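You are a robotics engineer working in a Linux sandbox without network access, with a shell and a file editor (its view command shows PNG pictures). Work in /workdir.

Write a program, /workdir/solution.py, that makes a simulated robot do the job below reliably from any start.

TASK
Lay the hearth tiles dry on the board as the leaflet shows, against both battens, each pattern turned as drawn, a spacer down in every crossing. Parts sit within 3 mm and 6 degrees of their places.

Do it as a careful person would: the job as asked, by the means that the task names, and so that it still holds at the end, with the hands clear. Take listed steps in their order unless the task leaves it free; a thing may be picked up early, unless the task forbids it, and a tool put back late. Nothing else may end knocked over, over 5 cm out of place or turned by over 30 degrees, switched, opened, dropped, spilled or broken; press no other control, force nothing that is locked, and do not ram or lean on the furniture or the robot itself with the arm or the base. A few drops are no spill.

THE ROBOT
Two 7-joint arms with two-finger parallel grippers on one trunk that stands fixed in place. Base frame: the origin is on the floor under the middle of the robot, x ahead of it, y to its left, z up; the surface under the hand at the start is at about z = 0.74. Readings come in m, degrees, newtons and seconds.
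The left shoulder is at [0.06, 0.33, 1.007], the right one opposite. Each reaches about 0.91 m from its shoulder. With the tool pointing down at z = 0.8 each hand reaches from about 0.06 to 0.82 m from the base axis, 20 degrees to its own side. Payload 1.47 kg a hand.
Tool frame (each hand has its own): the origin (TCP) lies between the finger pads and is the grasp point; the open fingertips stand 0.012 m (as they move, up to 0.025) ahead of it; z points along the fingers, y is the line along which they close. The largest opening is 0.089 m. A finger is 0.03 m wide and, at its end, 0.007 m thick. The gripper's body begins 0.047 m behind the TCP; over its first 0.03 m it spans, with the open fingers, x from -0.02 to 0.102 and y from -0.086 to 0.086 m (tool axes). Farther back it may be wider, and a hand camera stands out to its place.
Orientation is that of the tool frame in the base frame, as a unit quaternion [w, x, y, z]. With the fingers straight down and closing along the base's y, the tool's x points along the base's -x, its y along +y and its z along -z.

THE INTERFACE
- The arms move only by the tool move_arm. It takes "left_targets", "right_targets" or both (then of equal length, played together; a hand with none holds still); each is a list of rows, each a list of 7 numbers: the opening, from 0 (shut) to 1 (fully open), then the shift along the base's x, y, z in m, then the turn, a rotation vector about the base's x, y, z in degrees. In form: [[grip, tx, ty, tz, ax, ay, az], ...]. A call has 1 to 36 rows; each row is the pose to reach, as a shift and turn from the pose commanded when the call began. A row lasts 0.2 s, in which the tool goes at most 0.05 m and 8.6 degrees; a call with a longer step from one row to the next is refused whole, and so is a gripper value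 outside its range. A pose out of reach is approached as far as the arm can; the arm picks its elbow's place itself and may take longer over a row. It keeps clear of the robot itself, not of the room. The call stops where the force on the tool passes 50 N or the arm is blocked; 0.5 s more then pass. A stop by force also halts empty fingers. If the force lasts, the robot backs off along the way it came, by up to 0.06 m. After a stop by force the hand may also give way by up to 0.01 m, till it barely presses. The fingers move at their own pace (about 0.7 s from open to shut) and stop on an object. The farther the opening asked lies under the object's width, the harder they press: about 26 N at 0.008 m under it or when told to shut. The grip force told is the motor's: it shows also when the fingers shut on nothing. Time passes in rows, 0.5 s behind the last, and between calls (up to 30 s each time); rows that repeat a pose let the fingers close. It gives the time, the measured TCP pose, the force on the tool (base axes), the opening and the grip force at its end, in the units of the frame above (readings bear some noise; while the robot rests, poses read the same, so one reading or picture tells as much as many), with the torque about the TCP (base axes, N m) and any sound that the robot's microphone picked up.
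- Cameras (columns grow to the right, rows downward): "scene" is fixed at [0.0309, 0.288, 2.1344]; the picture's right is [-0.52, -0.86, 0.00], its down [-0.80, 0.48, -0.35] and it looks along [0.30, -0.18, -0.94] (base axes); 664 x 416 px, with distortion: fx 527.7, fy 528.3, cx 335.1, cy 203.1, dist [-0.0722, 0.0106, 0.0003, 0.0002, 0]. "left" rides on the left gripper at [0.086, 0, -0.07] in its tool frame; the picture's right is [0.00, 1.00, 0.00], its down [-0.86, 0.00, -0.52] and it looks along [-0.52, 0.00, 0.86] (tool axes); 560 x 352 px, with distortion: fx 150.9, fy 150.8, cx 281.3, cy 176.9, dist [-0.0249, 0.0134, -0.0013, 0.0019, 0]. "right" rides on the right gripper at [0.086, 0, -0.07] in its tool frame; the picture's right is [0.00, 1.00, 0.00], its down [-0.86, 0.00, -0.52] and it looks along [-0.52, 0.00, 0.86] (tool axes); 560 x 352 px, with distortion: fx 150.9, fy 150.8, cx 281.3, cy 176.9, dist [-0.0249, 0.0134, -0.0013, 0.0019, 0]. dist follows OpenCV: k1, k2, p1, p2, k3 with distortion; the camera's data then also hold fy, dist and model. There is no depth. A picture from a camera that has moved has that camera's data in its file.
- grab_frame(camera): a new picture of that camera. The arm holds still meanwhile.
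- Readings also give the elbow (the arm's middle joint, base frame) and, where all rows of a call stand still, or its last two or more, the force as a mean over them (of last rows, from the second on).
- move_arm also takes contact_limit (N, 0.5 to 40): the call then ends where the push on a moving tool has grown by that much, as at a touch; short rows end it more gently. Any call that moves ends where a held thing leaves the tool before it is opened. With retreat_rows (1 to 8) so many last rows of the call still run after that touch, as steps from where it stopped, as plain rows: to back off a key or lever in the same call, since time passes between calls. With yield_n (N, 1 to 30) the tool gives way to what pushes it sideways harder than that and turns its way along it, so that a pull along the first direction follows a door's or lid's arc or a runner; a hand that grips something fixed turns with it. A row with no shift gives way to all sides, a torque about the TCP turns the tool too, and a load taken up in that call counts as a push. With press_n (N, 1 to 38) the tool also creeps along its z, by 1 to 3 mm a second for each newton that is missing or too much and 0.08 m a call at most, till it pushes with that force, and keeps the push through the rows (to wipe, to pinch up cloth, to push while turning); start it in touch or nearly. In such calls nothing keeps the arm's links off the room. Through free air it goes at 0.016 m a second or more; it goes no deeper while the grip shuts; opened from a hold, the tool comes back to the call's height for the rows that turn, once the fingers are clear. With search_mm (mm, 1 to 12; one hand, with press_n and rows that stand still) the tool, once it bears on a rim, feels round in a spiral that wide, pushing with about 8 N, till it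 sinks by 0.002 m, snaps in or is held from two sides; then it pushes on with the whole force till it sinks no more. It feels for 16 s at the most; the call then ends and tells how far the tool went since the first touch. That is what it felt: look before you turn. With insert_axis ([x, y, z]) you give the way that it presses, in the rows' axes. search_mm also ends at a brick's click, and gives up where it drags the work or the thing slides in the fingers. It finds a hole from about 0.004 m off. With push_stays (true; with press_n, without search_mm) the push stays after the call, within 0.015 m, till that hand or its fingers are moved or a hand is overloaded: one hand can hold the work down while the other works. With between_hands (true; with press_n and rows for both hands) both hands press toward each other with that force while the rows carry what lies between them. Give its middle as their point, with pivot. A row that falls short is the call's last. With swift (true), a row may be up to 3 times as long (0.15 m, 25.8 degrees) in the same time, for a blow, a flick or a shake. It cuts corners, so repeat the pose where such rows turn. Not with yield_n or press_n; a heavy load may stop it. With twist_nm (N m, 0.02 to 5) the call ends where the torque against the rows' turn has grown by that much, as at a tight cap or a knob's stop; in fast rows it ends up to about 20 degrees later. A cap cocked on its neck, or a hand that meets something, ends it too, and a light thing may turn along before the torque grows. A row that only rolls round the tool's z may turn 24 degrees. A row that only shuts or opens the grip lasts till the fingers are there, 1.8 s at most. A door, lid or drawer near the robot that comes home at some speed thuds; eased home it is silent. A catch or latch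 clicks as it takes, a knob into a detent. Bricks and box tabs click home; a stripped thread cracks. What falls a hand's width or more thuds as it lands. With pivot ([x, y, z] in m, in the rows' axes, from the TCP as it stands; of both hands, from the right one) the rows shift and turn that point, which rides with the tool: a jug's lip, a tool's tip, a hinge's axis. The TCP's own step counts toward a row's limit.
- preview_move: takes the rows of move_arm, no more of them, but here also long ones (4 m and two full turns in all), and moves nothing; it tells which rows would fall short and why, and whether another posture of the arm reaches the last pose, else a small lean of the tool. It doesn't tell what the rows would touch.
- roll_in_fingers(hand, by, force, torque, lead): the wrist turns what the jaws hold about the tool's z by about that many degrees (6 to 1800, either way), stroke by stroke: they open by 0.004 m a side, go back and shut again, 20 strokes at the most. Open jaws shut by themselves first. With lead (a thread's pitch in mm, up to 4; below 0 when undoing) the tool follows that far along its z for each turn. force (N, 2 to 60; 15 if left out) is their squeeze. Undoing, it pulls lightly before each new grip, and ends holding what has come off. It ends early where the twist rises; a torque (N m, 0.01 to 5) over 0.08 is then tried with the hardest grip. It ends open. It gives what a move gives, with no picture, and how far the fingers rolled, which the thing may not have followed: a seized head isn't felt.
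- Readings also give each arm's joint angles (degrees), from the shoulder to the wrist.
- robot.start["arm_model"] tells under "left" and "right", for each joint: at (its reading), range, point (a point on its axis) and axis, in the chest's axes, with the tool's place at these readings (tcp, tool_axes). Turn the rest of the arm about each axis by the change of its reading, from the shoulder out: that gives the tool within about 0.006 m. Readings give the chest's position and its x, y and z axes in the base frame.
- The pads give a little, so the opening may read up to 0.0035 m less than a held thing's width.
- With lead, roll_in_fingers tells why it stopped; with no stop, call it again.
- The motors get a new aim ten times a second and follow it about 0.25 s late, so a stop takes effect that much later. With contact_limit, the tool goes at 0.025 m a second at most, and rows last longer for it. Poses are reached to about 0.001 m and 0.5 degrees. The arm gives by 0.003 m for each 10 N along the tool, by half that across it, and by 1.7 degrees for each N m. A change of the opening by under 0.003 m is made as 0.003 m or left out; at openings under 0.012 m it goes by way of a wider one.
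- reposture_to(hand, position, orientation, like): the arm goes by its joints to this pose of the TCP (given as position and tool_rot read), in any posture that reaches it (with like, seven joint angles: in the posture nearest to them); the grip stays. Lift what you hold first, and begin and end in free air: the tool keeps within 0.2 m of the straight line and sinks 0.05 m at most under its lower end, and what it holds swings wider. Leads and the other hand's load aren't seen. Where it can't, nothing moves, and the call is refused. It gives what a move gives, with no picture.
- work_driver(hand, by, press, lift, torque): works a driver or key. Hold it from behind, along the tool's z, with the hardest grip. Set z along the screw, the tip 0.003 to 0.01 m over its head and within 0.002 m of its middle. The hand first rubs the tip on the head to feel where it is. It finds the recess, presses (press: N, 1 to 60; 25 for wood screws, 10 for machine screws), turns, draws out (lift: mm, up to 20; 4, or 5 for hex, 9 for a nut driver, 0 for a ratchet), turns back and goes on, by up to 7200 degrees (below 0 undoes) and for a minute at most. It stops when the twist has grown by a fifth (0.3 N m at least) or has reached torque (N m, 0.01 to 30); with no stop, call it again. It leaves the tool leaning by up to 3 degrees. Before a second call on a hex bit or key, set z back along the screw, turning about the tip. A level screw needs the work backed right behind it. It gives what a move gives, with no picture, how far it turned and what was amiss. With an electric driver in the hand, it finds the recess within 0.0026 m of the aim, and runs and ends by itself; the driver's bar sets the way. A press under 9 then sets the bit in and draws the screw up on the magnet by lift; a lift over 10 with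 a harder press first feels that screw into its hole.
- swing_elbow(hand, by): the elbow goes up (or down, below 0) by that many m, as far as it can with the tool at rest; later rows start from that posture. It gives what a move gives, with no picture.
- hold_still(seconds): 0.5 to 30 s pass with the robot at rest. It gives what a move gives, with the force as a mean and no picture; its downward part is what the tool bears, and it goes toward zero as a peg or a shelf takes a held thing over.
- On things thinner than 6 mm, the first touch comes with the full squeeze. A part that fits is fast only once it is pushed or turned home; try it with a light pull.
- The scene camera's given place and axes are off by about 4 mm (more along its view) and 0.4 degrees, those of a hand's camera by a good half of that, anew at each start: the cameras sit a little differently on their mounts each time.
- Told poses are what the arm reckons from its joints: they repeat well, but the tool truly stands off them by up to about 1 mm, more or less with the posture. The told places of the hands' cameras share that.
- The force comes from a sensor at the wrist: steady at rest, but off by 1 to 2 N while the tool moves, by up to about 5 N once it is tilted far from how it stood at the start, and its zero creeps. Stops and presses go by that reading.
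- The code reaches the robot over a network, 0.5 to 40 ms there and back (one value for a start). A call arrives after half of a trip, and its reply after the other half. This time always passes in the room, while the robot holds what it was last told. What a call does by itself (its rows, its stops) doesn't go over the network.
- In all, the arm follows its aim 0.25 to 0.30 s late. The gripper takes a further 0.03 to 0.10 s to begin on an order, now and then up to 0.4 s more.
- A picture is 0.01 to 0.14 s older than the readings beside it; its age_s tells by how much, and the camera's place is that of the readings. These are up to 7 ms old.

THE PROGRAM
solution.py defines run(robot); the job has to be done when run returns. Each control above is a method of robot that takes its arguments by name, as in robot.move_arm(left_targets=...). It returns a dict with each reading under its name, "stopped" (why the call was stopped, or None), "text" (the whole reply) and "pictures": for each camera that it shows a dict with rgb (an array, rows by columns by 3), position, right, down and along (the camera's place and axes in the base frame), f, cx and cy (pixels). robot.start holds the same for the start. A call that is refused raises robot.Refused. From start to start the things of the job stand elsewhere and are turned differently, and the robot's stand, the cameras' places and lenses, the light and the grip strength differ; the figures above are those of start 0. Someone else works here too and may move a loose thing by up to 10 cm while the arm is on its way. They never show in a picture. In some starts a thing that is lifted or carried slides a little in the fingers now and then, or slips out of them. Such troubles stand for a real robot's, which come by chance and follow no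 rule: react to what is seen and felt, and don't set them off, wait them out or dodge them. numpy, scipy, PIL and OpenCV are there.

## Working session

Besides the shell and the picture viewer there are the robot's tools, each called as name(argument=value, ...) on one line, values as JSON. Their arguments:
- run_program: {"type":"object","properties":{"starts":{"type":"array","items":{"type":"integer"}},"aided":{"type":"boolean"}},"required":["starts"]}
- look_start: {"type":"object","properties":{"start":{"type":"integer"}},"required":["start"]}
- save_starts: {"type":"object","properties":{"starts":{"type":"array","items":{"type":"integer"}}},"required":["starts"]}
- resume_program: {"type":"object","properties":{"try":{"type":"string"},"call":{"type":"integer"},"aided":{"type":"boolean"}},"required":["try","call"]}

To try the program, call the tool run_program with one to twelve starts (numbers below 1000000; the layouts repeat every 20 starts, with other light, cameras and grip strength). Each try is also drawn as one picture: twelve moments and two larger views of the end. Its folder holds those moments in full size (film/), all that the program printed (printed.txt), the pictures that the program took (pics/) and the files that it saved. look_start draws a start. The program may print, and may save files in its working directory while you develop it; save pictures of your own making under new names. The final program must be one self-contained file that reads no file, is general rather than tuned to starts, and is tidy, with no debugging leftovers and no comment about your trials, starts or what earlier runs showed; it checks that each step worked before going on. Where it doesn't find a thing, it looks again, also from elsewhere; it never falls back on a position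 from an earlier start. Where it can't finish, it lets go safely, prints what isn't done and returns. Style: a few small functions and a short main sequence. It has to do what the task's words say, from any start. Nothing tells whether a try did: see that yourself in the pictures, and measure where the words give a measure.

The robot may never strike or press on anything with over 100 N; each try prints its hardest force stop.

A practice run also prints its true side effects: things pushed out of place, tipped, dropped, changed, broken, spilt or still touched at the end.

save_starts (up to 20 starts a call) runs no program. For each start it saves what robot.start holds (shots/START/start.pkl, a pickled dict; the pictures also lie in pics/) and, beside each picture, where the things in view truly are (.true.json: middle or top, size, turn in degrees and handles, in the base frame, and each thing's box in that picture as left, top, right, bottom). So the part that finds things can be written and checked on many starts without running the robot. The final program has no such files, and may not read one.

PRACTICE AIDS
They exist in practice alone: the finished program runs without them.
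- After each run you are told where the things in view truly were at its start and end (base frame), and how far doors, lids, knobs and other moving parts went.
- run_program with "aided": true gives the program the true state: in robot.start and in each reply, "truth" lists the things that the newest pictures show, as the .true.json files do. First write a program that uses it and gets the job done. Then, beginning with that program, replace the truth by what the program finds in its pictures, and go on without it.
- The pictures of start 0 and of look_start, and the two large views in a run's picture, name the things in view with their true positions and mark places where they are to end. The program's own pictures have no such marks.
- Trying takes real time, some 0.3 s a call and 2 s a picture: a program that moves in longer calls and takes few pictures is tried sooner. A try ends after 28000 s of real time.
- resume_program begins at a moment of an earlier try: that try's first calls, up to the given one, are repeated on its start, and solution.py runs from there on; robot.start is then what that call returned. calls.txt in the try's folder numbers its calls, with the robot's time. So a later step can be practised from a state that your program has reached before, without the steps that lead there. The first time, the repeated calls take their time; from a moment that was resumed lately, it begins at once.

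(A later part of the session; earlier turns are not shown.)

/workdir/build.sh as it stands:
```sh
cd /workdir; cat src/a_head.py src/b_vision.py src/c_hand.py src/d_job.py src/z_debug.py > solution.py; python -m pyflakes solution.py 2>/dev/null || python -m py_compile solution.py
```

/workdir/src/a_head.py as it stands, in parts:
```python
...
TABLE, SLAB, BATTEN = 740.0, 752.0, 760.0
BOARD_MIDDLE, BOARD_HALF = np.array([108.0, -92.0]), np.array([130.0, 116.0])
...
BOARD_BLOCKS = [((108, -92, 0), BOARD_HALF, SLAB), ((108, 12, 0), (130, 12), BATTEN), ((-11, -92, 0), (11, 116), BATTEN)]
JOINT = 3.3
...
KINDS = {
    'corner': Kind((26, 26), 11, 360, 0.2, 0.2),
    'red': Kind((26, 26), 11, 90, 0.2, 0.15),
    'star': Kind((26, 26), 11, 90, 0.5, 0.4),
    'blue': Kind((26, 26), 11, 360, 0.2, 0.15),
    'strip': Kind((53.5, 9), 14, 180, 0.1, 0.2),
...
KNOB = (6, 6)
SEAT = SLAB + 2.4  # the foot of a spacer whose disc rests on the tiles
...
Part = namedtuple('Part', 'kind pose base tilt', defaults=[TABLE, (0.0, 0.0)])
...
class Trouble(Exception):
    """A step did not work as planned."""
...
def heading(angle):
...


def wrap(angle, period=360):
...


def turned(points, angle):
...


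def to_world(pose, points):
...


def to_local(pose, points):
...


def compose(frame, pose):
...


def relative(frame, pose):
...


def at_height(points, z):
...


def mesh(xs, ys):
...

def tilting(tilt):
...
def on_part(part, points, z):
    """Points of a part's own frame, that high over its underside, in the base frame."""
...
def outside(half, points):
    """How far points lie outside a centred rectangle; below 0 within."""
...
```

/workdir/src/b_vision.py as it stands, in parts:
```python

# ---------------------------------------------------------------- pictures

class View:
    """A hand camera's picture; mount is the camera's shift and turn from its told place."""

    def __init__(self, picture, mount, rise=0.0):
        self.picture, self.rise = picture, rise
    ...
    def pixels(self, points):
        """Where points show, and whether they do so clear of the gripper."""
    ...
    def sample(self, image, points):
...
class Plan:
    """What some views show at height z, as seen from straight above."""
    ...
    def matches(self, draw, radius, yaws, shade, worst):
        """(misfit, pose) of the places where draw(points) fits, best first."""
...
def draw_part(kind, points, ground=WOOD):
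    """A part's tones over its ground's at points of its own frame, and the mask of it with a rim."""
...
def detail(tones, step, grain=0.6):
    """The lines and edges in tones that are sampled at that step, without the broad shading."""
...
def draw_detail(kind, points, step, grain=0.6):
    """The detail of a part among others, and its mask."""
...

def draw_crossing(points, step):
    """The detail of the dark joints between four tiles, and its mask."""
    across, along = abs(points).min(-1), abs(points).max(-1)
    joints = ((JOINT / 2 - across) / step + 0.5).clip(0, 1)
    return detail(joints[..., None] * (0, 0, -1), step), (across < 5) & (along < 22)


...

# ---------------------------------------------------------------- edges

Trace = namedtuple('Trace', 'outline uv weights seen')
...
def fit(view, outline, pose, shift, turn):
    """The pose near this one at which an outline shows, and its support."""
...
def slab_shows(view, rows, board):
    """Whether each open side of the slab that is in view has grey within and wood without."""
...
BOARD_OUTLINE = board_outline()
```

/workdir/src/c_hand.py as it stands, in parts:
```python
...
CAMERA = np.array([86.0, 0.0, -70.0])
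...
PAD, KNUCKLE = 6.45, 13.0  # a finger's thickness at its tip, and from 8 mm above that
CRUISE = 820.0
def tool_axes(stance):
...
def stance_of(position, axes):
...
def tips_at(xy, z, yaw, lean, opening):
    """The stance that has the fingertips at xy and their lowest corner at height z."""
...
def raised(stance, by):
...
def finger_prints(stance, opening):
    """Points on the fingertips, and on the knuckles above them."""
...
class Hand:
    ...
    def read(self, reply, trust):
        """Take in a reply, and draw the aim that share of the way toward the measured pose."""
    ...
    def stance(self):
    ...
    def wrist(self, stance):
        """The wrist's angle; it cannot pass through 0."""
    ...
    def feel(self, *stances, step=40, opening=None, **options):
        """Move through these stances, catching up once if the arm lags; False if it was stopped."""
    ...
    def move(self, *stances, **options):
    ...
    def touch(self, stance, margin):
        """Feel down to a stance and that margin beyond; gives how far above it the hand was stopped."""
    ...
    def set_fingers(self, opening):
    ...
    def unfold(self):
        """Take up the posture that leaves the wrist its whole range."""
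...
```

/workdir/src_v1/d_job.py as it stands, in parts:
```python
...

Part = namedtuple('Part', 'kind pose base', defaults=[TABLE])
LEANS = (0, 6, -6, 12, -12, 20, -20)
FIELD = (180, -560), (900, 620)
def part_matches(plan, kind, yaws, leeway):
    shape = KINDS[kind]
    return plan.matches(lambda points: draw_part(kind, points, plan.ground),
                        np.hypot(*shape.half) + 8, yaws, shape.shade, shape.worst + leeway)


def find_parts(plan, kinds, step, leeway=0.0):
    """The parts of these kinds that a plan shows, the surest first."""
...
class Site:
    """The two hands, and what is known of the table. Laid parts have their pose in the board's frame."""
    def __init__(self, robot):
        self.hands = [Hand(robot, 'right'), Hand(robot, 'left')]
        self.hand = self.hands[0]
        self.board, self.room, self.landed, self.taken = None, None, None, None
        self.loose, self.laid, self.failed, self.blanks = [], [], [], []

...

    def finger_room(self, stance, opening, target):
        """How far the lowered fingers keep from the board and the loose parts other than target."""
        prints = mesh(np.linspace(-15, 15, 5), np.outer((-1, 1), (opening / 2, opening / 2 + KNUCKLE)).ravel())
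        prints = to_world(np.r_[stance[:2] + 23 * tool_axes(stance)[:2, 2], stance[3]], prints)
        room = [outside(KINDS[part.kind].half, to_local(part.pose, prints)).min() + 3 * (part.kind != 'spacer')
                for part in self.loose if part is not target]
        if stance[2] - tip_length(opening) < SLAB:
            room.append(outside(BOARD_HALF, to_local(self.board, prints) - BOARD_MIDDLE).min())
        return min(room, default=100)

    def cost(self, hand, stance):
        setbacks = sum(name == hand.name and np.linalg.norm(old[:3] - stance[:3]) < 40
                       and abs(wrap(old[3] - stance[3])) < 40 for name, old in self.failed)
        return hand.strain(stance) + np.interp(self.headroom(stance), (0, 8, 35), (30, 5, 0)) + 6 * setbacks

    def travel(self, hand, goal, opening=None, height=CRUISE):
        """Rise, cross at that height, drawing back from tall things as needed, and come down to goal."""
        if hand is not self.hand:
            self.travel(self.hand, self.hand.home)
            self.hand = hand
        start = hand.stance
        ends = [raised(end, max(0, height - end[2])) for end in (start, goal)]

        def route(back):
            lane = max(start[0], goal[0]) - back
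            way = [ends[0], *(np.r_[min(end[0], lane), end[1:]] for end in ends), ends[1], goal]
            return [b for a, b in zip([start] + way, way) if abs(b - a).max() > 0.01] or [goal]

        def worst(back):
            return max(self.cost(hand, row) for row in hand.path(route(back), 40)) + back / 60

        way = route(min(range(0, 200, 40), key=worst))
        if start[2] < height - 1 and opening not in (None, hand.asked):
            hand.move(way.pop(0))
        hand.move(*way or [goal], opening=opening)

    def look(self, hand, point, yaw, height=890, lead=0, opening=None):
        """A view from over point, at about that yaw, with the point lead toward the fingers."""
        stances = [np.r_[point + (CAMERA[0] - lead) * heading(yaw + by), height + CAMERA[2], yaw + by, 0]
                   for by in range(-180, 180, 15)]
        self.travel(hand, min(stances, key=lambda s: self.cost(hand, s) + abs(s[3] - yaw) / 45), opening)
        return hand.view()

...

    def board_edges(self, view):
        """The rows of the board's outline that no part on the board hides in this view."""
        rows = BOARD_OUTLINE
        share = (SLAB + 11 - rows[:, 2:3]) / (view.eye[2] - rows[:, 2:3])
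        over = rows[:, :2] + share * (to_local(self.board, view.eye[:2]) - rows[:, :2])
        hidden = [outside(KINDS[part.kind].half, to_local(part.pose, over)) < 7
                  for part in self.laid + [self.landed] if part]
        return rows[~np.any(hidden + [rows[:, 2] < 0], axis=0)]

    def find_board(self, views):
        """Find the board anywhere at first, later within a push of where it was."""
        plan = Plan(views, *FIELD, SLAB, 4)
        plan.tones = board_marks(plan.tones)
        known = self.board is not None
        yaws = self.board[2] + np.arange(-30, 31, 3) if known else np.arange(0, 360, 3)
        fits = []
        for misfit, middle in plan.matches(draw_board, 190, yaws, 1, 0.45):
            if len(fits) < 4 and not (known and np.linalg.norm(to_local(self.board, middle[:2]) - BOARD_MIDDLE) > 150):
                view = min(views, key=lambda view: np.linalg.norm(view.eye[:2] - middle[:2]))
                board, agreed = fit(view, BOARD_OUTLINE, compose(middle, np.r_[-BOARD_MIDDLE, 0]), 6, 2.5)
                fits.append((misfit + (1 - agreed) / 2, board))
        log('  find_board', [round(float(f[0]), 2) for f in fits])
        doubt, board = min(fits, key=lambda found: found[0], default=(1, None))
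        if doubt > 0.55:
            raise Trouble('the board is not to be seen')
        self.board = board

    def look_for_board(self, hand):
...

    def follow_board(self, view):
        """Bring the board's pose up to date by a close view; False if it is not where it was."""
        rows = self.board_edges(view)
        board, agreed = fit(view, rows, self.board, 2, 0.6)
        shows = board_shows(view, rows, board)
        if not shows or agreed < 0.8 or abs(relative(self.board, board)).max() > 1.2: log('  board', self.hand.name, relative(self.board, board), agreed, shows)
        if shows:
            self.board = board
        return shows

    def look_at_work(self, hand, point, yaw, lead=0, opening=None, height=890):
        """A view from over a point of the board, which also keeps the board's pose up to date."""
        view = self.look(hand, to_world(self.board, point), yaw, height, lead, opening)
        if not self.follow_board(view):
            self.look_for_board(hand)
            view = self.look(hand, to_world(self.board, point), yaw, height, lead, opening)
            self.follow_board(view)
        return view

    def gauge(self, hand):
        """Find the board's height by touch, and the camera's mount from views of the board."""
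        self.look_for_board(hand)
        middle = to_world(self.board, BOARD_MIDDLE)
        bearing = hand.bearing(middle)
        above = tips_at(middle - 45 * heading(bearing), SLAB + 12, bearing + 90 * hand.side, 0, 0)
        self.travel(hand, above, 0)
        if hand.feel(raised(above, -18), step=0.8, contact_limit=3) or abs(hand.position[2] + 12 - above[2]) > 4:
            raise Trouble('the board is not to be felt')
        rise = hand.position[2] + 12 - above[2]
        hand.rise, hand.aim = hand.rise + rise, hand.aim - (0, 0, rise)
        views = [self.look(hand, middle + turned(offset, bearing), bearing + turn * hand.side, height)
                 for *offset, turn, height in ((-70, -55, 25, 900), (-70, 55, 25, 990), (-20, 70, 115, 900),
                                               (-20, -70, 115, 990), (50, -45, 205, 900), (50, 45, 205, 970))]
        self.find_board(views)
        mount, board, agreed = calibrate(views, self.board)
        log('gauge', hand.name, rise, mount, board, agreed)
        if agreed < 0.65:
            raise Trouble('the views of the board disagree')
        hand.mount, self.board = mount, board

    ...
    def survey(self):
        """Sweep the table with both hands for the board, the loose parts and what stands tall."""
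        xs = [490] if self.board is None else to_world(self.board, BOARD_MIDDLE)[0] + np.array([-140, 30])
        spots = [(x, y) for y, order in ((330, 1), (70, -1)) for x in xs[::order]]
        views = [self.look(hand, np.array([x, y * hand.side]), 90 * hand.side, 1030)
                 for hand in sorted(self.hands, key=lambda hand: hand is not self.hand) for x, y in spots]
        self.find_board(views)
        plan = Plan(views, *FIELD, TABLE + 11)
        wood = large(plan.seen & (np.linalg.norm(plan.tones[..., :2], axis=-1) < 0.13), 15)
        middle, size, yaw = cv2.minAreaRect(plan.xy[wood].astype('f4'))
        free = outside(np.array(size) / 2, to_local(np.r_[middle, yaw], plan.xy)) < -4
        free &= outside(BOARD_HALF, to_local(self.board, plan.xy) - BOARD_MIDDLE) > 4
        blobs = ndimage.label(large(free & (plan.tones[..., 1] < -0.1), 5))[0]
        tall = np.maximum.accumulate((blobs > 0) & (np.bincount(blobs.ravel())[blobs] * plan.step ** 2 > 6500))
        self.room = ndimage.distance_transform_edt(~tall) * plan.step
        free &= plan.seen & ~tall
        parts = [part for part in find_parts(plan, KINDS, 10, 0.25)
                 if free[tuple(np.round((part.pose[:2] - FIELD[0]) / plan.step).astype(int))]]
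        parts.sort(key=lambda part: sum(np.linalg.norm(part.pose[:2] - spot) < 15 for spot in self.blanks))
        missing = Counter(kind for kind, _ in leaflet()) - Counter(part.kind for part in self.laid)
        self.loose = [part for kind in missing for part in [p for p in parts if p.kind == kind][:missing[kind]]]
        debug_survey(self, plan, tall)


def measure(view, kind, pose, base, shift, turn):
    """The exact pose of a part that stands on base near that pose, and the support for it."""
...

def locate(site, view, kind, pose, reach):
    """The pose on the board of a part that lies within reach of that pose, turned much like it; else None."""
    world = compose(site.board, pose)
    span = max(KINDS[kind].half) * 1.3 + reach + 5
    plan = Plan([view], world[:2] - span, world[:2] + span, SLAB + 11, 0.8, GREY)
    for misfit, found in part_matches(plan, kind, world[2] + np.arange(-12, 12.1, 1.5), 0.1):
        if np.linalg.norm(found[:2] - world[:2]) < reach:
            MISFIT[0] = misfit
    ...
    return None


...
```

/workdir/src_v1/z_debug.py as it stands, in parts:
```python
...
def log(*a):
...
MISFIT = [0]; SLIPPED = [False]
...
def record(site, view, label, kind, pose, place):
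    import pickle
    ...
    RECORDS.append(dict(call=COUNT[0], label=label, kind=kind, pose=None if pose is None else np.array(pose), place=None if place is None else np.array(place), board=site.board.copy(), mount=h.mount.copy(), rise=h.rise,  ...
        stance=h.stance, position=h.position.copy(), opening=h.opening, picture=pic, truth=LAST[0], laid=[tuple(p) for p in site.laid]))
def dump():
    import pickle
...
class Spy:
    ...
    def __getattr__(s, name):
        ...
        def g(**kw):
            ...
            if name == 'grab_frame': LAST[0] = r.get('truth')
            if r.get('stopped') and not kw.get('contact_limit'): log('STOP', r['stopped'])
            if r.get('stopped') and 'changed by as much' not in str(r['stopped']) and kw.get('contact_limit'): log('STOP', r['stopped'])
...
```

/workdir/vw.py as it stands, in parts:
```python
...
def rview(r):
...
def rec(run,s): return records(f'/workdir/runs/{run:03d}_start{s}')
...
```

```bash
cd /workdir && python - <<'EOF'
s=open('src/b_vision.py').read()
s=s.replace('''# ---------------------------------------------------------------- edges
''','''def face_misfit(views, kind, step, grain):
    """A function that tells how badly the views show the upper face of a part, 0 at best."""
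    grid = mesh(*(np.arange(-half - 9, half + 9.1, step) for half in KINDS[kind].half))
    drawn, mask = draw_detail(kind, grid, step, grain)
    drawn = drawn[mask] * DETAIL_SCALE
    own = (drawn ** 2).sum()

    def misfit(part):
        points, likeness = on_part(part, grid, KINDS[kind].height), 0
        for view in views:
            tones, seen = view.sample(view.tones, points)
            shown = detail(tones, step, grain)[mask] * DETAIL_SCALE * seen[mask, None]
            likeness += (shown * drawn).sum() / np.sqrt(own * max((shown ** 2).sum(), 0.4 * own))
        return 1 - likeness / len(views)
    return misfit


def best_lie(misfit, part, stride):
    """The part shifted, turned and tilted to where it fits best, starting with steps of that size."""
    def changed(by):
        pose, base, tilt = part.pose + by[:3] * (1, 1, 2), part.base + by[3], part.tilt + 3 * by[4:]
        return Part(part.kind, pose, base, tilt)
    options = {'initial_simplex': stride * np.eye(7, 6, -1), 'xatol': 0.1, 'fatol': 1e-3, 'maxfev': 400}
    return changed(optimize.minimize(lambda by: misfit(changed(by)), np.zeros(6), method='Nelder-Mead', options=options).x)


def face_lies(views, kind, middle):
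    """(misfit, part) for the parts of a kind near middle, however they lie; the last view is from above."""
    coarse, fine = face_misfit(views, kind, 1.5, 1.5), face_misfit(views, kind, 0.8, 0.6)
    height, eye, hints = KINDS[kind].height, views[-1].eye, []
    for base in (TABLE, SLAB, SLAB + 11):
        plan = Plan(views[-1:], middle - 140, middle + 140, base + height, 1.5)
        yaws = np.arange(0, KINDS[kind].symmetry, 3 if kind == 'strip' else 5)
        hints += [(misfit, (pose[:2] - eye[:2]) / (eye[2] - base - height), pose[2])
                  for misfit, pose in detail_matches(plan, kind, yaws, 0.8, 1.5)
                  if np.linalg.norm(pose[:2] - middle) < 90]
    rays, lies = [], []
    for _, ray, yaw in sorted(hints, key=lambda hint: hint[0]):
        if len(rays) < 6 and all(np.linalg.norm(ray - other) > 0.03 for other in rays):
            rays.append(ray)
            part = min((Part(kind, np.r_[eye[:2] + ray * (eye[2] - base - height) - tilting(tilt)[:2, 2] * height, yaw], base, tilt)
                        for base in np.arange(TABLE, TABLE + 42, 4) for tilt in TILTS), key=coarse)
            part = best_lie(fine, best_lie(coarse, part, 2), 0.8)
            lies.append((fine(part), part))
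    return sorted(lies, key=lambda lie: lie[0])


# ---------------------------------------------------------------- edges
''')
s=s.replace('''def draw_crossing(''','''def detail_matches(plan, kind, yaws, worst, grain=0.6):
    """(misfit, pose) of the places where a plan shows the detail of a part, best first."""
    plan.tones = detail(plan.tones, plan.step, grain)
    return plan.matches(lambda points: draw_detail(kind, points, plan.step, grain),
                        np.hypot(*KINDS[kind].half) + 8, yaws, DETAIL_SCALE[2], worst)


def draw_crossing(''')
s=s.replace('''# ---------------------------------------------------------------- pictures
''','''# ---------------------------------------------------------------- pictures

DETAIL_SCALE = np.array([1, 1, 0.7])
TILTS = [angle * heading(way) for angle, count in ((0, 1), (12, 8), (24, 12)) for way in np.arange(0, 360, 360 / count)]

''')
open('src/b_vision.py','w').write(s)

s=open('src/d_job.py').read()
def cut(s,a,b,new):
    i=s.index(a); j=s.index(b,i) if b else len(s)
    return s[:i]+new+s[j:]
s=s.replace("Part = namedtuple('Part', 'kind pose base', defaults=[TABLE])\n","")
s=s.replace("draw_part(kind, points, plan.ground)","draw_part(kind, points)")
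s=s.replace("self.board, self.room, self.landed, self.taken = None, None, None, None","self.board = self.room = self.taken = self.landed = self.lost = None")
s=cut(s,"    def finger_room","    def cost",'''    def parts(self):
        """All known parts, in the base frame."""
        return self.loose + [part._replace(pose=compose(self.board, part.pose)) for part in self.laid]

    def clearance(self, points, but):
        """How far points keep from the board and all parts but one; height over a thing counts threefold."""
        blocks = [(compose(self.board, np.array(pose)), half, top) for pose, half, top in BOARD_BLOCKS]
        blocks += [(part.pose, KINDS[part.kind].half, part.base + KINDS[part.kind].height)
                   for part in self.parts() if part is not but]
        return min(np.maximum(outside(half, to_local(pose, points[:, :2])), 3 * (points[:, 2] - top)).min()
                   for pose, half, top in blocks)

''')
s=s.replace("def travel(self, hand, goal, opening=None, height=CRUISE):","def travel(self, hand, goal, opening=None, height=CRUISE, step=40):")
s=s.replace("hand.move(*way or [goal], opening=opening)","hand.move(*way or [goal], opening=opening, step=step)")
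s=s.replace('''        stances = [np.r_[point + (CAMERA[0] - lead) * heading(yaw + by), height + CAMERA[2], yaw + by, 0]
''','''        if hand.wound_up and not hand.holds:
            log('  UNFOLD', hand.name, hand.joints)
            self.travel(hand, hand.home)
            hand.unfold()
        stances = [np.r_[point + (CAMERA[0] - lead) * heading(yaw + by), height + CAMERA[2], yaw + by, 0, 0]
''')
s=cut(s,"    def board_edges","    def find_board",'''    def board_edges(self, view):
        """The rows of the board's outline that show in a view, of the sides that show fairly well."""
        rows = BOARD_OUTLINE
        share = (SLAB + 11 - rows[:, 2:3]) / (view.eye[2] - rows[:, 2:3])
        over = rows[:, :2] + share * (to_local(self.board, view.eye[:2]) - rows[:, :2])
        shown = view.pixels(at_height(to_world(self.board, rows[:, :2]), rows[:, 2]))[1]
        for part in filter(None, self.laid + [self.landed]):
            shown &= outside(KINDS[part.kind].half, to_local(part.pose, over)) > 7
        return rows[shown & ((rows[:, 3:] @ rows[shown, 3:].T > 0.5).sum(1) >= 6)]

''')
s=cut(s,"    def follow_board","    def look_at_work",'''    def board_in(self, view):
        """The board's pose in a close view; None if it is not about where it was."""
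        rows = self.board_edges(view)
        if len(rows):
            board, agreed = fit(view, rows, self.board, 2, 0.6)
            if agreed < 0.8 or abs(relative(self.board, board)).max() > 1.5: log('  board', self.hand.name, relative(self.board, board), agreed, len(rows))
            if agreed > 0.65 and slab_shows(view, rows, board):
                return board
        log('  BOARD not seen', len(rows))
        return None

''')
s=cut(s,"        view = self.look(hand, to_world(self.board, point), yaw, height, lead, opening)\n        if not","    def gauge",'''        for _ in range(2):
            view = self.look(hand, to_world(self.board, point), yaw, height, lead, opening)
            board = self.board_in(view)
            if board is not None:
                self.board = board
                return view
            self.look_for_board(hand)
        raise Trouble('the board is not to be made out')

''')
s=cut(s,"        above = tips_at(middle - 45","        hand.rise, hand.aim",'''        spot = tips_at(middle - 45 * heading(bearing), SLAB, bearing + 90 * hand.side, 0, 0)
        self.travel(hand, raised(spot, 12), 0)
        rise = hand.touch(spot, 6)
        if abs(rise) > 4:
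            raise Trouble('the board is not to be felt')
''')
s=s.replace("plan = Plan(views, *FIELD, TABLE + 11)\n","plan = Plan(views, *FIELD, TABLE + 11)\n")
s=cut(s,"def locate(",None,'')
open('src/d_job.py','w').write(s.rstrip('\n')+'\n')
EOF
cat > src/e_steps.py <<'EOF'


def locate(site, view, part, reach):
    """A part on the board as a view shows it, if it lies within reach of its pose and is turned much like it."""
    world = compose(site.board, part.pose)
    span = max(KINDS[part.kind].half) * 1.3 + reach + 8
    plan = Plan([view], world[:2] - span, world[:2] + span, part.base + KINDS[part.kind].height, 0.6)
    for misfit, found in detail_matches(plan, part.kind, world[2] + np.arange(-12, 12.1, 1.2), 0.75):
        if np.linalg.norm(found[:2] - world[:2]) < reach:
            MISFIT[0] = misfit
            return part._replace(pose=np.r_[to_local(site.board, found[:2]), part.pose[2] + found[2] - world[2]])
    return None


def inspect(site, hand, part, yaw):
    """Look closely at a part on the table; gives it as it lies now."""
    kind, shape = part.kind, KINDS[part.kind]
    lead = max(0, shape.half[0] - 26)
    for _ in range(3):
        view = site.look(hand, part.pose[:2], yaw, lead=lead, opening=grip_width(kind) + 10)
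        plan = Plan([view], part.pose[:2] - 150, part.pose[:2] + 150, TABLE + shape.height, 1.5)
        seen = min((other for other in find_parts(plan, [kind], 7.5)
                    if outside(BOARD_HALF, to_local(site.board, other.pose[:2]) - BOARD_MIDDLE) > 0),
                   default=None, key=lambda other: np.linalg.norm(other.pose[:2] - part.pose[:2]))
        site.loose = [other for other in site.loose if other is not part]
        if seen is None:
            break
        pose, agreed = measure(view, kind, seen.pose, TABLE, 4, 8)
        record(site, view, 'inspect', kind, pose, pose)
        moved, part = np.linalg.norm(pose[:2] - part.pose[:2]), Part(kind, pose)
        if moved > 6 or agreed < 0.6: log('  inspect', kind, pose, moved, agreed)
        site.loose.append(part)
        if moved < (4 if kind == 'spacer' else 12) and agreed > 0.5:
            return part
    site.blanks.append(part.pose[:2])
    raise Trouble(f'no {kind} part lies where one was seen')


def find_lost(site):
    """Look from three sides for the part that slipped; gives it as it has come to lie."""
    hand, kind, spot = site.hand, site.lost.kind, site.lost.pose[:2]
    site.loose = [part for part in site.loose if part is not site.lost]
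    known = [np.r_[part.pose[:2], part.base] for part in site.parts() if part.kind == kind]
    for _ in range(3):
        yaw = hand.stance[3]
        views = [site.look(hand, spot + y * heading(yaw + 90), yaw, 930, 25, 70) for y in (-70, 70, 0)]
        for view in views: record(site, view, 'stray', kind, spot, None)
        lies = [] if kind == 'spacer' else face_lies(views, kind, spot)
        log('  lies', [(round(float(m), 2), p.pose.round(0).tolist(), round(float(p.base)), np.round(p.tilt).tolist()) for m, p in lies[:3]], true_near(spot))
        part = next((part for misfit, part in lies if misfit < 0.8 and all(
            np.linalg.norm(np.r_[part.pose[:2], part.base] - other) > 6 for other in known)), None)
        if part is None:
            break
        moved, spot = np.linalg.norm(part.pose[:2] - spot), part.pose[:2]
        if moved < 35:
            site.lost = part if np.hypot(*part.tilt) > 3.5 else part._replace(tilt=(0.0, 0.0))
            site.loose.append(site.lost)
            return site.lost
    site.lost = None
    raise Trouble(f'the {kind} part that slipped is not to be seen')


# ---------------------------------------------------------------- taking and putting down

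Grip = namedtuple('Grip', 'kind quarter lean lands')


def grip_width(kind):
    return 2 * (KNOB if kind == 'spacer' else KINDS[kind].half)[1]


def grip_stance(grip, part, lift=0):
    """The stance for a grip on a part, or that much off it square to the part's face."""
    depth = 15.5 if grip.kind == 'spacer' else 3.5
    level = tips_at(np.zeros(2), depth + lift, part.pose[2] + grip.quarter, grip.lean, grip_width(grip.kind))
    turn = tilting(part.tilt)
    return stance_of(turn @ level[:3] + (*part.pose[:2], part.base), turn @ tool_axes(level))


def put_stance(site, grip):
    return grip_stance(grip, Part(grip.kind, compose(site.board, grip.lands), SEAT if grip.kind == 'spacer' else SLAB))


def landing(kind, place, quarter):
    """Where a part is put down: short of its place, with room for the finger on the inner side."""
    if kind == 'spacer':
        return place
    closing = abs(heading(place[2] + quarter + 90)) > 0.5
    return place + np.r_[np.where(closing, 16, 8) * (1, -1), 0]


def finger_room(site, take, part):
    return site.clearance(finger_prints(take, grip_width(part.kind) + 10), part)


def grips(site, hand, part, place):
    """(cost, grip) for each way of moving a part."""
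    kind = part.kind
    for quarter in range(0, 360, 180 if kind == 'strip' else 90):
        for lean in LEANS:
            take = grip_stance(Grip(kind, quarter, lean, None), part)
            cost = site.cost(hand, take) + np.interp(finger_room(site, take, part), (-5, 1, 4, 10), (40, 10, 2, 0))
            for twist in range(0, 360, KINDS[kind].symmetry):
                grip = Grip(kind, quarter, lean, landing(kind, place + (0, 0, twist), quarter))
                put = put_stance(site, grip)
                effort = np.linalg.norm(put[:2] - take[:2]) / 100 + abs(hand.wrist(put) - hand.wrist(take)) / 180
                yield cost + site.cost(hand, put) + effort, grip


def best_grip(site, hand, part, place):
    return min(grips(site, hand, part, place), key=lambda way: way[0])


def drag(site, hand, part, shift):
    """Slide a part with the shut fingertips pressed on its middle."""
    top = on_part(part, np.zeros(2), KINDS[part.kind].height)
    spot = min((tips_at(top[:2], top[2], hand.stance[3] + by, lean, 0) for by in range(0, 360, 30) for lean in LEANS),
               key=lambda spot: site.cost(hand, spot) + abs(wrap(spot[3] - hand.stance[3])) / 180)
    site.travel(hand, raised(spot, 10), 0)
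    if abs(hand.touch(spot, 5)) > 5:
        raise Trouble(f'the {part.kind} part is not to be felt')
    start = raised(hand.stance, -1.5)
    end = start + np.r_[shift * (1 + 0.4 / np.linalg.norm(shift)), 0, 0, 0, 0]
    hand.move(start, end, end, raised(end, 10), step=3)
    log('  DRAG', hand.name, part.kind, shift)


def make_room(site, hand, part):
    """Slide a hemmed-in part to where the fingers get at it."""
    rim = mesh(*(np.linspace(-half, half, 9) for half in KINDS[part.kind].half)).reshape(-1, 2)
    rim = on_part(part, rim, 3.0)
    prints = [finger_prints(grip_stance(Grip(part.kind, quarter, 0, None), part), grip_width(part.kind) + 10)
              for quarter in range(0, 180, 180 if part.kind == 'strip' else 90)]

    def merit(shift):
        way = np.concatenate([rim + share * shift for share in np.linspace(0.2, 1, 5)])
        room = min(8, max(site.clearance(points + shift, part) for points in prints))
        return room + 10 * min(0, site.clearance(way, part) - 1) - np.linalg.norm(shift) / 15

    shift = max((length * np.r_[heading(way), 0] for way in range(0, 360, 15) for length in (8, 16, 26, 40)), key=merit)
    drag(site, hand, part, shift[:2])
    site.loose = [other for other in site.loose if other is not part]
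    site.lost = part._replace(pose=part.pose + shift)


def choose(site, kind, place):
    """The hand, part and grip for a place, after a close look: a part that slipped, else the handiest."""
    parts = [find_lost(site)] if site.lost else [part for part in site.loose if part.kind == kind]
    choices = [(*best_grip(site, hand, part, place), hand, part) for part in parts for hand in site.hands]
    if not choices:
        raise Trouble(f'no {kind} part is to be seen')
    cost, grip, hand, part = min(choices, key=lambda choice: choice[0])
    if part.base < TABLE + 2.5:
        site.lost = None
        part = inspect(site, hand, part, part.pose[2] + grip.quarter)
        cost, grip = best_grip(site, hand, part, place)
    log('  choice', hand.name, cost, grip_stance(grip, part), finger_room(site, grip_stance(grip, part), part))
    if cost > 60:
        raise Trouble(f'there is no safe way to move the {kind} part')
    return hand, part, grip


def pick(site, kind, place):
    """Pick up a part for a place; gives the grip on it."""
    hand, part, grip = choose(site, kind, place)
    if kind != 'spacer' and finger_room(site, grip_stance(grip, part), part) < -1:
        make_room(site, hand, part)
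        hand, part, grip = choose(site, kind, place)
    width, take = grip_width(kind), grip_stance(grip, part)
    site.travel(hand, grip_stance(grip, part, 32), width + 10)
    if not hand.feel(take, step=3, contact_limit=5) and hand.position[2] > take[2] + 2.5:
        site.failed.append((hand.name, take))
        raise Trouble(f'the fingers met something beside the {kind} part')
    hand.set_fingers(max(0, width - 10))
    if not -2.5 < hand.opening - width < 2.5:
        log('  grip', hand.opening)
        hand.set_fingers(width + 10)
        raise Trouble(f'the {kind} part is not in the grip')
    site.loose, site.taken = [other for other in site.loose if other is not part], take
    if site.lost:
        hand.feel(raised(take, 16), grip_stance(grip, part._replace(tilt=(0, 0)), 22), step=10)
    return grip


def carry(site, grip, goal):
    """Take the part in the hand to goal, just clear of all that stands on the table and the board."""
    tallest = SEAT + 26 if any(part.kind == 'spacer' for part in site.laid) else TABLE + 26
    site.travel(site.hand, goal, height=grip_stance(grip, Part(grip.kind, np.zeros(3), tallest + 8))[2], step=20)
    if not site.hand.holds:
        raise Trouble(f'the {grip.kind} part slipped from the fingers')


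def set_down(site, grip):
    """Carry the part in the hand to where it is to land, and let go of it there."""
    hand = site.hand
    carry(site, grip, raised(put_stance(site, grip), 20))
    view = hand.view()
    record(site, view, 'held', grip.kind, grip.lands, grip.lands)
    if site.board_in(view) is None:
        site.look_at_work(hand, grip.lands[:2], hand.stance[3])
        carry(site, grip, raised(put_stance(site, grip), 20))
    put = put_stance(site, grip)
    hand.move(raised(put, 9), step=4, contact_limit=3)
    height = hand.touch(put, 5)
    if abs(height - 1) > 1.2: log('  down', height, hand.opening)
    if not (hand.holds and -5 < height < 7):
        raise Trouble(f'the {grip.kind} part did not come down on the board')
    hand.set_fingers(grip_width(grip.kind) + 6)
    site.landed, site.taken, site.lost = Part(grip.kind, grip.lands, SLAB), None, None


def free_hand(site, kind):
    """After trouble, return what the hand holds to where it was, or note where it let a part slip."""
    hand = site.hand
    if site.taken is not None and hand.holds:
        site.travel(hand, raised(site.taken, 20), step=20)
        hand.touch(site.taken, 5)
        hand.set_fingers(grip_width(kind) + 10)
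    elif site.taken is not None:
        site.lost = Part(kind, np.r_[hand.position[:2], 0])
    site.taken = None


# ---------------------------------------------------------------- laying

INWARD = np.array([[-1.0, 0.0], [0.0, 1.0]])
PECKS = sorted(((x, y) for x in (0, 0.8, -0.8, 1.6, -1.6, 2.4, -2.4) for y in (0, 0.7, -0.7, 1.4, -1.4)),
               key=lambda shift: np.hypot(shift[0], 1.3 * shift[1]))[:25]


def push_stance(site, part, place, axis, short, flip, lean):
    """The stance in which the shut fingers' back has a part that far short of its place along an axis."""
    half = KINDS[part.kind].half
    point = part.pose[:2] - INWARD[1 - axis] * max(0, 18 - half[1 - axis])
    point[axis] = place[axis]
    point -= INWARD[axis] * (half[axis] + PAD + short)
    return tips_at(to_world(site.board, point), SLAB + 5, site.board[2] + 90 * (1 - axis) + flip, lean, 0)


def look_at_part(site, hand, part, yaw, reach, height=890):
    """A part on the board as it lies now; None if it is not there."""
    lead = max(0, KINDS[part.kind].half[0] - 26) + (height - 890) / 2
    view = site.look_at_work(hand, part.pose[:2], yaw, lead, 0, height)
    seen = locate(site, view, part, reach)
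    record(site, view, 'landed', part.kind, part.pose, None if seen is None else seen.pose)
    return seen


def see_landed(site, hand, yaw, height=890):
    """Bring the pose of the part that is being laid up to date."""
    part = site.landed
    site.landed = look_at_part(site, hand, part, yaw, 20, height)
    if not site.landed:
        site.lost = part._replace(pose=compose(site.board, part.pose))
        raise Trouble(f'the {part.kind} part is not where it was put down')
    return site.landed


def push(site, place, axis):
    """Push the landed part to its place along one of the board's axes."""
    ways = [(hand, flip, lean) for hand in site.hands for flip in (0, 180) for lean in LEANS]
    hand, *way = min(ways, key=lambda way: 3 * (way[0] is not site.hand) + site.cost(
        way[0], push_stance(site, site.landed, place, axis, 0, *way[1:])))
    part = see_landed(site, hand, push_stance(site, site.landed, place, axis, 0, *way)[3])
    half, turn = KINDS[part.kind].half, wrap(part.pose[2] - place[2], KINDS[part.kind].symmetry)
    short = INWARD[axis] @ (place - part.pose)[:2] + half[1 - axis] * abs(np.sin(np.radians(turn)))
    at_batten = abs(place[axis]) < half[axis] + 1
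    start = push_stance(site, part, place, axis, short + 5, *way)
    site.travel(hand, raised(start, 18), 0)
    hand.move(start, step=3, contact_limit=5)
    free = hand.feel(push_stance(site, part, place, axis, -0.6 * at_batten, *way), step=1.5, contact_limit=4)
    hand.move(start, raised(start, 20))
    if not free or way[1] or abs(turn) > 3 or MISFIT[0] > 0.6: log('  push', hand.name, axis, *way, 'from', short, turn, MISFIT[0], '' if free else 'STOPPED')
    part.pose[axis], part.pose[2] = place[axis], part.pose[2] - turn


def misplaced(part, place):
    """The shift that would bring a part to its place, and how far it is turned from it."""
    return (place - part.pose)[:2], abs(wrap(part.pose[2] - place[2], KINDS[part.kind].symmetry))


def slide_on_board(site, hand, part, shift):
    drag(site, hand, part._replace(pose=compose(site.board, part.pose)), turned(shift, site.board[2]))


def slantwise(site, hand):
    """The yaw near the hand's own from which both pairs of the board's sides show."""
    return hand.stance[3] + wrap(site.board[2] + 45 - hand.stance[3], 90)


def lay_tile(site, kind, place):
    """Put a tile or strip down near its place and push it home, toward one batten, then the other."""
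    if not site.landed:
        set_down(site, pick(site, kind, place))
    turn = np.inf
    for _ in range(4):
        for axis in (0, 1) if turn > 3.5 else ():
            push(site, place, axis)
        part = see_landed(site, site.hand, slantwise(site, site.hand), 920)
        shift, turn = misplaced(part, place)
        log('  LAID', shift, turn, MISFIT[0], true_error(site, kind, place))
        if turn <= 3.5 and np.linalg.norm(shift) < 1.7:
            site.laid.append(part._replace(pose=place))
            site.landed = None
            return
        if turn <= 3.5:
            slide_on_board(site, site.hand, part, shift)
    raise Trouble(f'the {kind} part does not go home')


def find_crossing(site, hand, place, yaw):
    """The pose of the crossing of the joints at a spacer's place."""
    view = site.look_at_work(hand, place[:2], yaw, height=900)
    record(site, view, 'crossing', 'spacer', place, place)
    world = compose(site.board, place)
    plan = Plan([view], world[:2] - 36, world[:2] + 36, SLAB + 11, 0.3)
    plan.tones = detail(plan.tones, plan.step)
    for misfit, crossing in plan.matches(lambda points: draw_crossing(points, plan.step), 30,
                                         world[2] + np.arange(-2, 2.1, 0.5), 3, 0.5):
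        if np.linalg.norm(crossing[:2] - world[:2]) < 5:
            log('  crossing', turned((crossing - world)[:2], -site.board[2]), crossing[2] - world[2], misfit)
            return crossing
    raise Trouble('the crossing is not to be seen')


def insert(site, grip):
    """Try the spacer in the hand at and around its crossing till it sinks in; lets go of it there."""
    hand = site.hand
    carry(site, grip, raised(put_stance(site, grip), 35))
    crossing = find_crossing(site, hand, grip.lands, hand.stance[3])
    seat = grip_stance(grip, Part('spacer', crossing, SEAT))
    carry(site, grip, raised(seat, 16))
    record(site, hand.view(), 'held', 'spacer', grip.lands, grip.lands)
    for n, shift in enumerate(PECKS):
        put = seat + np.r_[turned(shift, seat[3]), 0, 0, 0, 0]
        hand.move(np.r_[hand.stance[:2], put[2] + 15, put[3:]], raised(put, 13), step=5)
        height = hand.touch(put, 3)
        if n == 0 or height < 8: log('  insert', n, shift, height)
        if not hand.holds or height < -3:
            break
        if height < 6:
            hand.set_fingers(22)
            site.taken, site.lost = None, None
            return
    raise Trouble('the spacer does not go into its crossing')


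def set_spacer(site, kind, place):
    """Put a spacer into its crossing, see that it stands there, and feel that it is right down."""
    if not site.landed:
        insert(site, pick(site, kind, place))
        site.landed = Part(kind, place, SEAT)
    hand = site.hand
    yaw = hand.stance[3]
    part = see_landed(site, hand, yaw)
    knob = min((tips_at(to_world(site.board, part.pose[:2]), SEAT + 26, yaw, lean, 0) for lean in LEANS),
               key=lambda knob: site.cost(hand, knob))
    site.travel(hand, raised(knob, 12), 0)
    height = hand.touch(knob, 4)
    log('  SEATED', misplaced(part, place), MISFIT[0], height)
    site.landed = None
    if abs(height) > 2.5 or np.linalg.norm(misplaced(part, place)[0]) > 4:
        site.lost = part._replace(pose=compose(site.board, part.pose))
        raise Trouble('the spacer is not down in its crossing')
    site.laid.append(part._replace(pose=place))


def true_up(site, parts):
    """Look at these laid parts and slide back any that have shifted; gives those that are still amiss."""
    amiss = []
    for part in parts:
        hand = min(site.hands, key=lambda hand: 2 * (hand is not site.hand) + site.cost(hand, tips_at(
            to_world(site.board, part.pose[:2]), SLAB + 11, 90 * hand.side, 0, 0)))
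        for tries_left in (2, 1, 0):
            seen = look_at_part(site, hand, part, slantwise(site, hand), 20, 920)
            shift, turn = misplaced(seen, part.pose) if seen else (np.zeros(2), np.inf)
            log('  CHECK', part.kind, shift, turn, MISFIT[0], true_error(site, part.kind, part.pose))
            if np.linalg.norm(shift) < 1.9 or part.kind == 'spacer' or not tries_left:
                break
            slide_on_board(site, hand, seen, shift)
        if np.linalg.norm(shift) > 3 or turn > (12 if part.kind == 'spacer' else 6):
            amiss.append(part)
    return amiss


# ---------------------------------------------------------------- the job

def leaflet():
    """The leaflet's parts with their places on the board, in its order."""
    pitch = 52 + JOINT
    rows = [[('corner', 0), ('red', 0), ('red', 0), ('corner', -90)],
            [('star', 0), ('blue', 0), ('blue', 180), ('star', 0)],
            [('corner', 90), ('red', 0), ('red', 0), ('corner', 180)]]
    for r, row in enumerate(rows):
        for c, (kind, yaw) in enumerate(row):
            yield kind, np.array([26 + pitch * c, -26 - pitch * r, yaw])
        for c in range(1, 4) if r else ():
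            yield 'spacer', np.array([pitch * c - JOINT / 2, JOINT / 2 - pitch * r, 0])
    length, width = 2 * np.array(KINDS['strip'].half)
    for c in range(2):
        yield 'strip', np.array([length / 2 + (length + 1.5) * c, JOINT - 3 * pitch - width / 2 - 0.6, 0])


def persist(step, tries, mend=lambda: None):
    """Do a step, and after trouble mend things and do it anew."""
    for tries_left in reversed(range(tries)):
        try:
            if tries_left < tries - 1:
                mend()
            return step()
        except Trouble as trouble:
            log('TROUBLE', trouble)
            if not tries_left:
                raise


def regroup(site, kind):
    """Free the hand, and look over the table unless it is known where the part is."""
    free_hand(site, kind)
    if not site.lost and not site.landed:
        site.survey()


def run(robot):
    site = Site(robot)
    for hand in site.hands:
        hand.unfold()
    try:
        persist(site.survey, 3)
        for hand in site.hands[::-1]:
            persist(lambda: site.gauge(hand), 3)
        persist(site.survey, 3)
        for kind, place in leaflet():
            log(kind, place)
            step = set_spacer if kind == 'spacer' else lay_tile
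            persist(lambda: step(site, kind, place), 6, lambda: regroup(site, kind))
        log('AMISS', persist(lambda: true_up(site, site.laid), 3))
    except Trouble as trouble:
        log('GAVE UP', trouble)
    for y in (-50, 50):
        record(site, site.look(site.hand, to_world(site.board, BOARD_MIDDLE) + (0, y), 90 * site.hand.side, 930), 'end', None, None, None)
    site.travel(site.hand, site.hand.home)
EOF
python - <<'EOF'
s=open('src/z_debug.py').read()
s=s.replace("laid=[tuple(p) for p in site.laid]))","laid=[tuple(p) for p in site.laid], loose=[tuple(p) for p in site.loose]))")
s=s.replace("def dump():",'''def true_near(spot):
    T = [t for t in LAST[0] or [] if 'board' not in t['name'] and np.linalg.norm(np.array(t['centre'][:2]) * 1000 - spot) < 60]
    return [(t['name'][:9], [round(1000 * c) for c in t['centre']], t['yaw'], t.get('tilt')) for t in T]
def true_error(site, kind, place):
    T = LAST[0] or []
    B = [t for t in T if 'board' in t['name']]
    if not B: return ''
    mid = np.array(B[0]['centre'][:2]) * 1000
    E = [place[:2] - (turned(np.array(t['centre'][:2]) * 1000 - mid, -site.board[2]) + BOARD_MIDDLE) for t in T if t is not B[0]]
    e = min(E, key=np.linalg.norm, default=np.array([99, 99]))
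    return f'true {e.round(1)}' if np.linalg.norm(e) < 20 else ''
def dump():''')
s=s.replace("if r.get('stopped') and not kw.get('contact_limit'): log('STOP', r['stopped'])","if r.get('stopped') and not kw.get('contact_limit'): log('STOP', r['stopped'][:110])")
s+='''
DROPS = False
'''
open('src/z_debug.py','w').write(s)
EOF
cat build.sh; echo 'cat src/a_head.py src/b_vision.py src/c_hand.py src/d_job.py src/e_steps.py src/z_debug.py $1 > solution.py' > build.sh; sh build.sh; python -c "import solution"; python -m pyflakes solution.py 2>/dev/null
```

```text
cd /workdir; cat src/a_head.py src/b_vision.py src/c_hand.py src/d_job.py src/z_debug.py > solution.py; python -m pyflakes solution.py 2>/dev/null || python -m py_compile solution.py
```

```bash
cd /workdir && cat > t9.py <<'EOF'
from vw import *
from solution import *
import solution, time, types
for s in (0,4):
  for r in rec(15,s):
    if r['label']=='after':
        site=types.SimpleNamespace(board=r['board']); t0=time.time()
        p=locate(site,rview(r),Part('spacer',r['place'],SEAT),20); print(s,p.pose-r['place'],solution.MISFIT, time.time()-t0)
    if r['label']=='crossing':
        site=types.SimpleNamespace(board=r['board'])
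        p=locate(site,rview(r),Part('spacer',r['place'],SEAT),20); print(s,'none?',p and p.pose-r['place'],solution.MISFIT)
EOF
python t9.py
```

```text
0 none? None [0]
0 [-0.31 -0.9  -6.  ] [np.float64(0.45748025765220535)] 0.24408912658691406
0 none? None [np.float64(0.45748025765220535)]
0 [-0.3  0.3  6. ] [np.float64(0.4907415883216496)] 0.24245667457580566
0 none? None [np.float64(0.4907415883216496)]
0 [-0.31 -0.9   0.  ] [np.float64(0.4798973811606353)] 0.24276399612426758
4 none? None [np.float64(0.4798973811606353)]
4 [-0.46 -2.07  2.4 ] [np.float64(0.4702404547631379)] 0.24596786499023438
4 none? None [np.float64(0.4702404547631379)]
4 none? None [np.float64(0.4702404547631379)]
4 [-0.23  0.92  2.4 ] [np.float64(0.47522241262458265)] 0.225541353225708
4 none? None [np.float64(0.47522241262458265)]
4 [-1.47  0.41  2.4 ] [np.float64(0.46809323637004197)] 0.23076868057250977
```

run_program(starts=[0,1], aided=true)

```text
start 0: the program ran to its end; ended at 1505 s after 750 calls; force stops 0; side effects: none; picture: runs/022_start0/film.png
truly, at the start (base frame, m): tile layout board middle [0.478, 0.046, 0.75], turned -90.0 degrees; black and red corner tile middle [0.523, 0.35, 0.745], turned -25.0 degrees; plain red tile middle [0.355, 0.251, 0.745], turned 1.0 degrees; plain red tile middle [0.357, -0.262, 0.745], turned 128.0 degrees; black and red corner tile middle [0.358, -0.132, 0.745], turned -82.0 degrees; beige star tile middle [0.586, -0.25, 0.745], turned -114.0 degrees; blue half rosette tile middle [0.566, 0.249, 0.745], turned -100.0 degrees; blue half rosette tile middle [0.458, -0.148, 0.745], turned -5.0 degrees; beige star tile middle [0.376, 0.376, 0.745], turned -93.0 degrees; black and red corner tile middle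 [0.446, 0.252, 0.745], turned -88.0 degrees; plain red tile middle [0.67, 0.333, 0.745], turned -31.0 degrees; plain red tile middle [0.482, -0.274, 0.745], turned -117.0 degrees; black and red corner tile middle [0.56, -0.167, 0.745], turned -2.0 degrees; green tile spacer middle [0.257, 0.23, 0.753], turned -125.0 degrees; green tile spacer middle [0.245, 0.181, 0.753], turned 20.0 degrees; green tile spacer middle [0.294, 0.109, 0.753], turned 68.0 degrees
truly, at the end (base frame, m): tile layout board middle [0.478, 0.046, 0.75], turned -90.0 degrees; black and red corner tile middle [0.433, 0.128, 0.758], turned 0.0 degrees; plain red tile middle [0.544, 0.073, 0.758], turned 0.0 degrees; plain red tile middle [0.432, 0.074, 0.758], turned 180.0 degrees; black and red corner tile middle [0.544, -0.037, 0.758], turned -180.0 degrees; beige star tile middle [0.489, -0.039, 0.758], turned -90.0 degrees; blue half rosette tile middle [0.488, 0.018, 0.758], turned 91.0 degrees; blue half rosette tile middle [0.488, 0.073, 0.758], turned -90.0 degrees; beige star tile middle [0.488, 0.128, 0.758], turned -90.0 degrees; black and red corner tile middle [0.544, 0.128, 0.758], turned -90.0 degrees; plain red tile middle [0.433, 0.017, 0.758], turned -90.0 degrees; plain red tile middle [0.544, 0.018, 0.758], turned -90.0 degrees; black and red corner tile middle [0.433, -0.038, 0.758], turned 89.0 degrees; green tile spacer middle [0.461, -0.011, 0.768], turned 179.0 degrees; green tile spacer middle [0.461, 0.101, 0.768], turned -1.0 degrees; green tile spacer middle [0.516, -0.01, 0.768], turned 91.0 degrees

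start 1: the program ran to its end; ended at 1804 s after 938 calls; force stops 0; side effects: none; picture: runs/022_start1/film.png
truly, at the start (base frame, m): tile layout board middle [0.525, -0.019, 0.75], turned -91.0 degrees; black and red corner tile middle [0.491, 0.275, 0.745], turned -88.0 degrees; plain red tile middle [0.406, 0.194, 0.745], turned -5.0 degrees; plain red tile middle [0.42, -0.285, 0.745], turned -89.0 degrees; black and red corner tile middle [0.343, -0.221, 0.745], turned 59.0 degrees; beige star tile middle [0.636, -0.304, 0.745], turned -47.0 degrees; blue half rosette tile middle [0.723, 0.154, 0.745], turned 57.0 degrees; blue half rosette tile middle [0.463, -0.215, 0.745], turned -1.0 degrees; beige star tile middle [0.326, 0.215, 0.745], turned -72.0 degrees; black and red corner tile middle [0.558, 0.169, 0.745], turned -69.0 degrees; plain red tile middle [0.708, 0.236, 0.745], turned 180.0 degrees; plain red tile middle [0.552, -0.272, 0.745], turned 88.0 degrees; black and red corner tile middle [0.575, -0.197, 0.745], turned -5.0 degrees; green tile spacer middle [0.317, 0.071, 0.753], turned 22.0 degrees; green tile spacer middle [0.325, 0.119, 0.753], turned -160.0 degrees; green tile spacer middle [0.371, 0.061, 0.753], turned -100.0 degrees
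truly, at the end (base frame, m): tile layout board middle [0.525, -0.019, 0.75], turned -91.0 degrees; black and red corner tile middle [0.482, 0.063, 0.758], turned -2.0 degrees; plain red tile middle [0.592, 0.005, 0.758], turned -1.0 degrees; plain red tile middle [0.479, 0.009, 0.758], turned -92.0 degrees; black and red corner tile middle [0.477, -0.102, 0.758], turned 88.0 degrees; beige star tile middle [0.534, -0.103, 0.758], turned -1.0 degrees; blue half rosette tile middle [0.534, -0.048, 0.758], turned 88.0 degrees; blue half rosette tile middle [0.537, 0.007, 0.758], turned -91.0 degrees; beige star tile middle [0.538, 0.062, 0.758], turned -92.0 degrees; black and red corner tile middle [0.593, 0.061, 0.758], turned -92.0 degrees; plain red tile middle [0.478, -0.046, 0.758], turned 178.0 degrees; plain red tile middle [0.591, -0.05, 0.758], turned 88.0 degrees; black and red corner tile middle [0.589, -0.104, 0.758], turned 179.0 degrees; green tile spacer middle [0.509, 0.035, 0.768], turned -2.0 degrees; green tile spacer middle [0.506, -0.074, 0.768], turned 180.0 degrees; green tile spacer middle [0.565, 0.034, 0.768], turned -91.0 degrees
```

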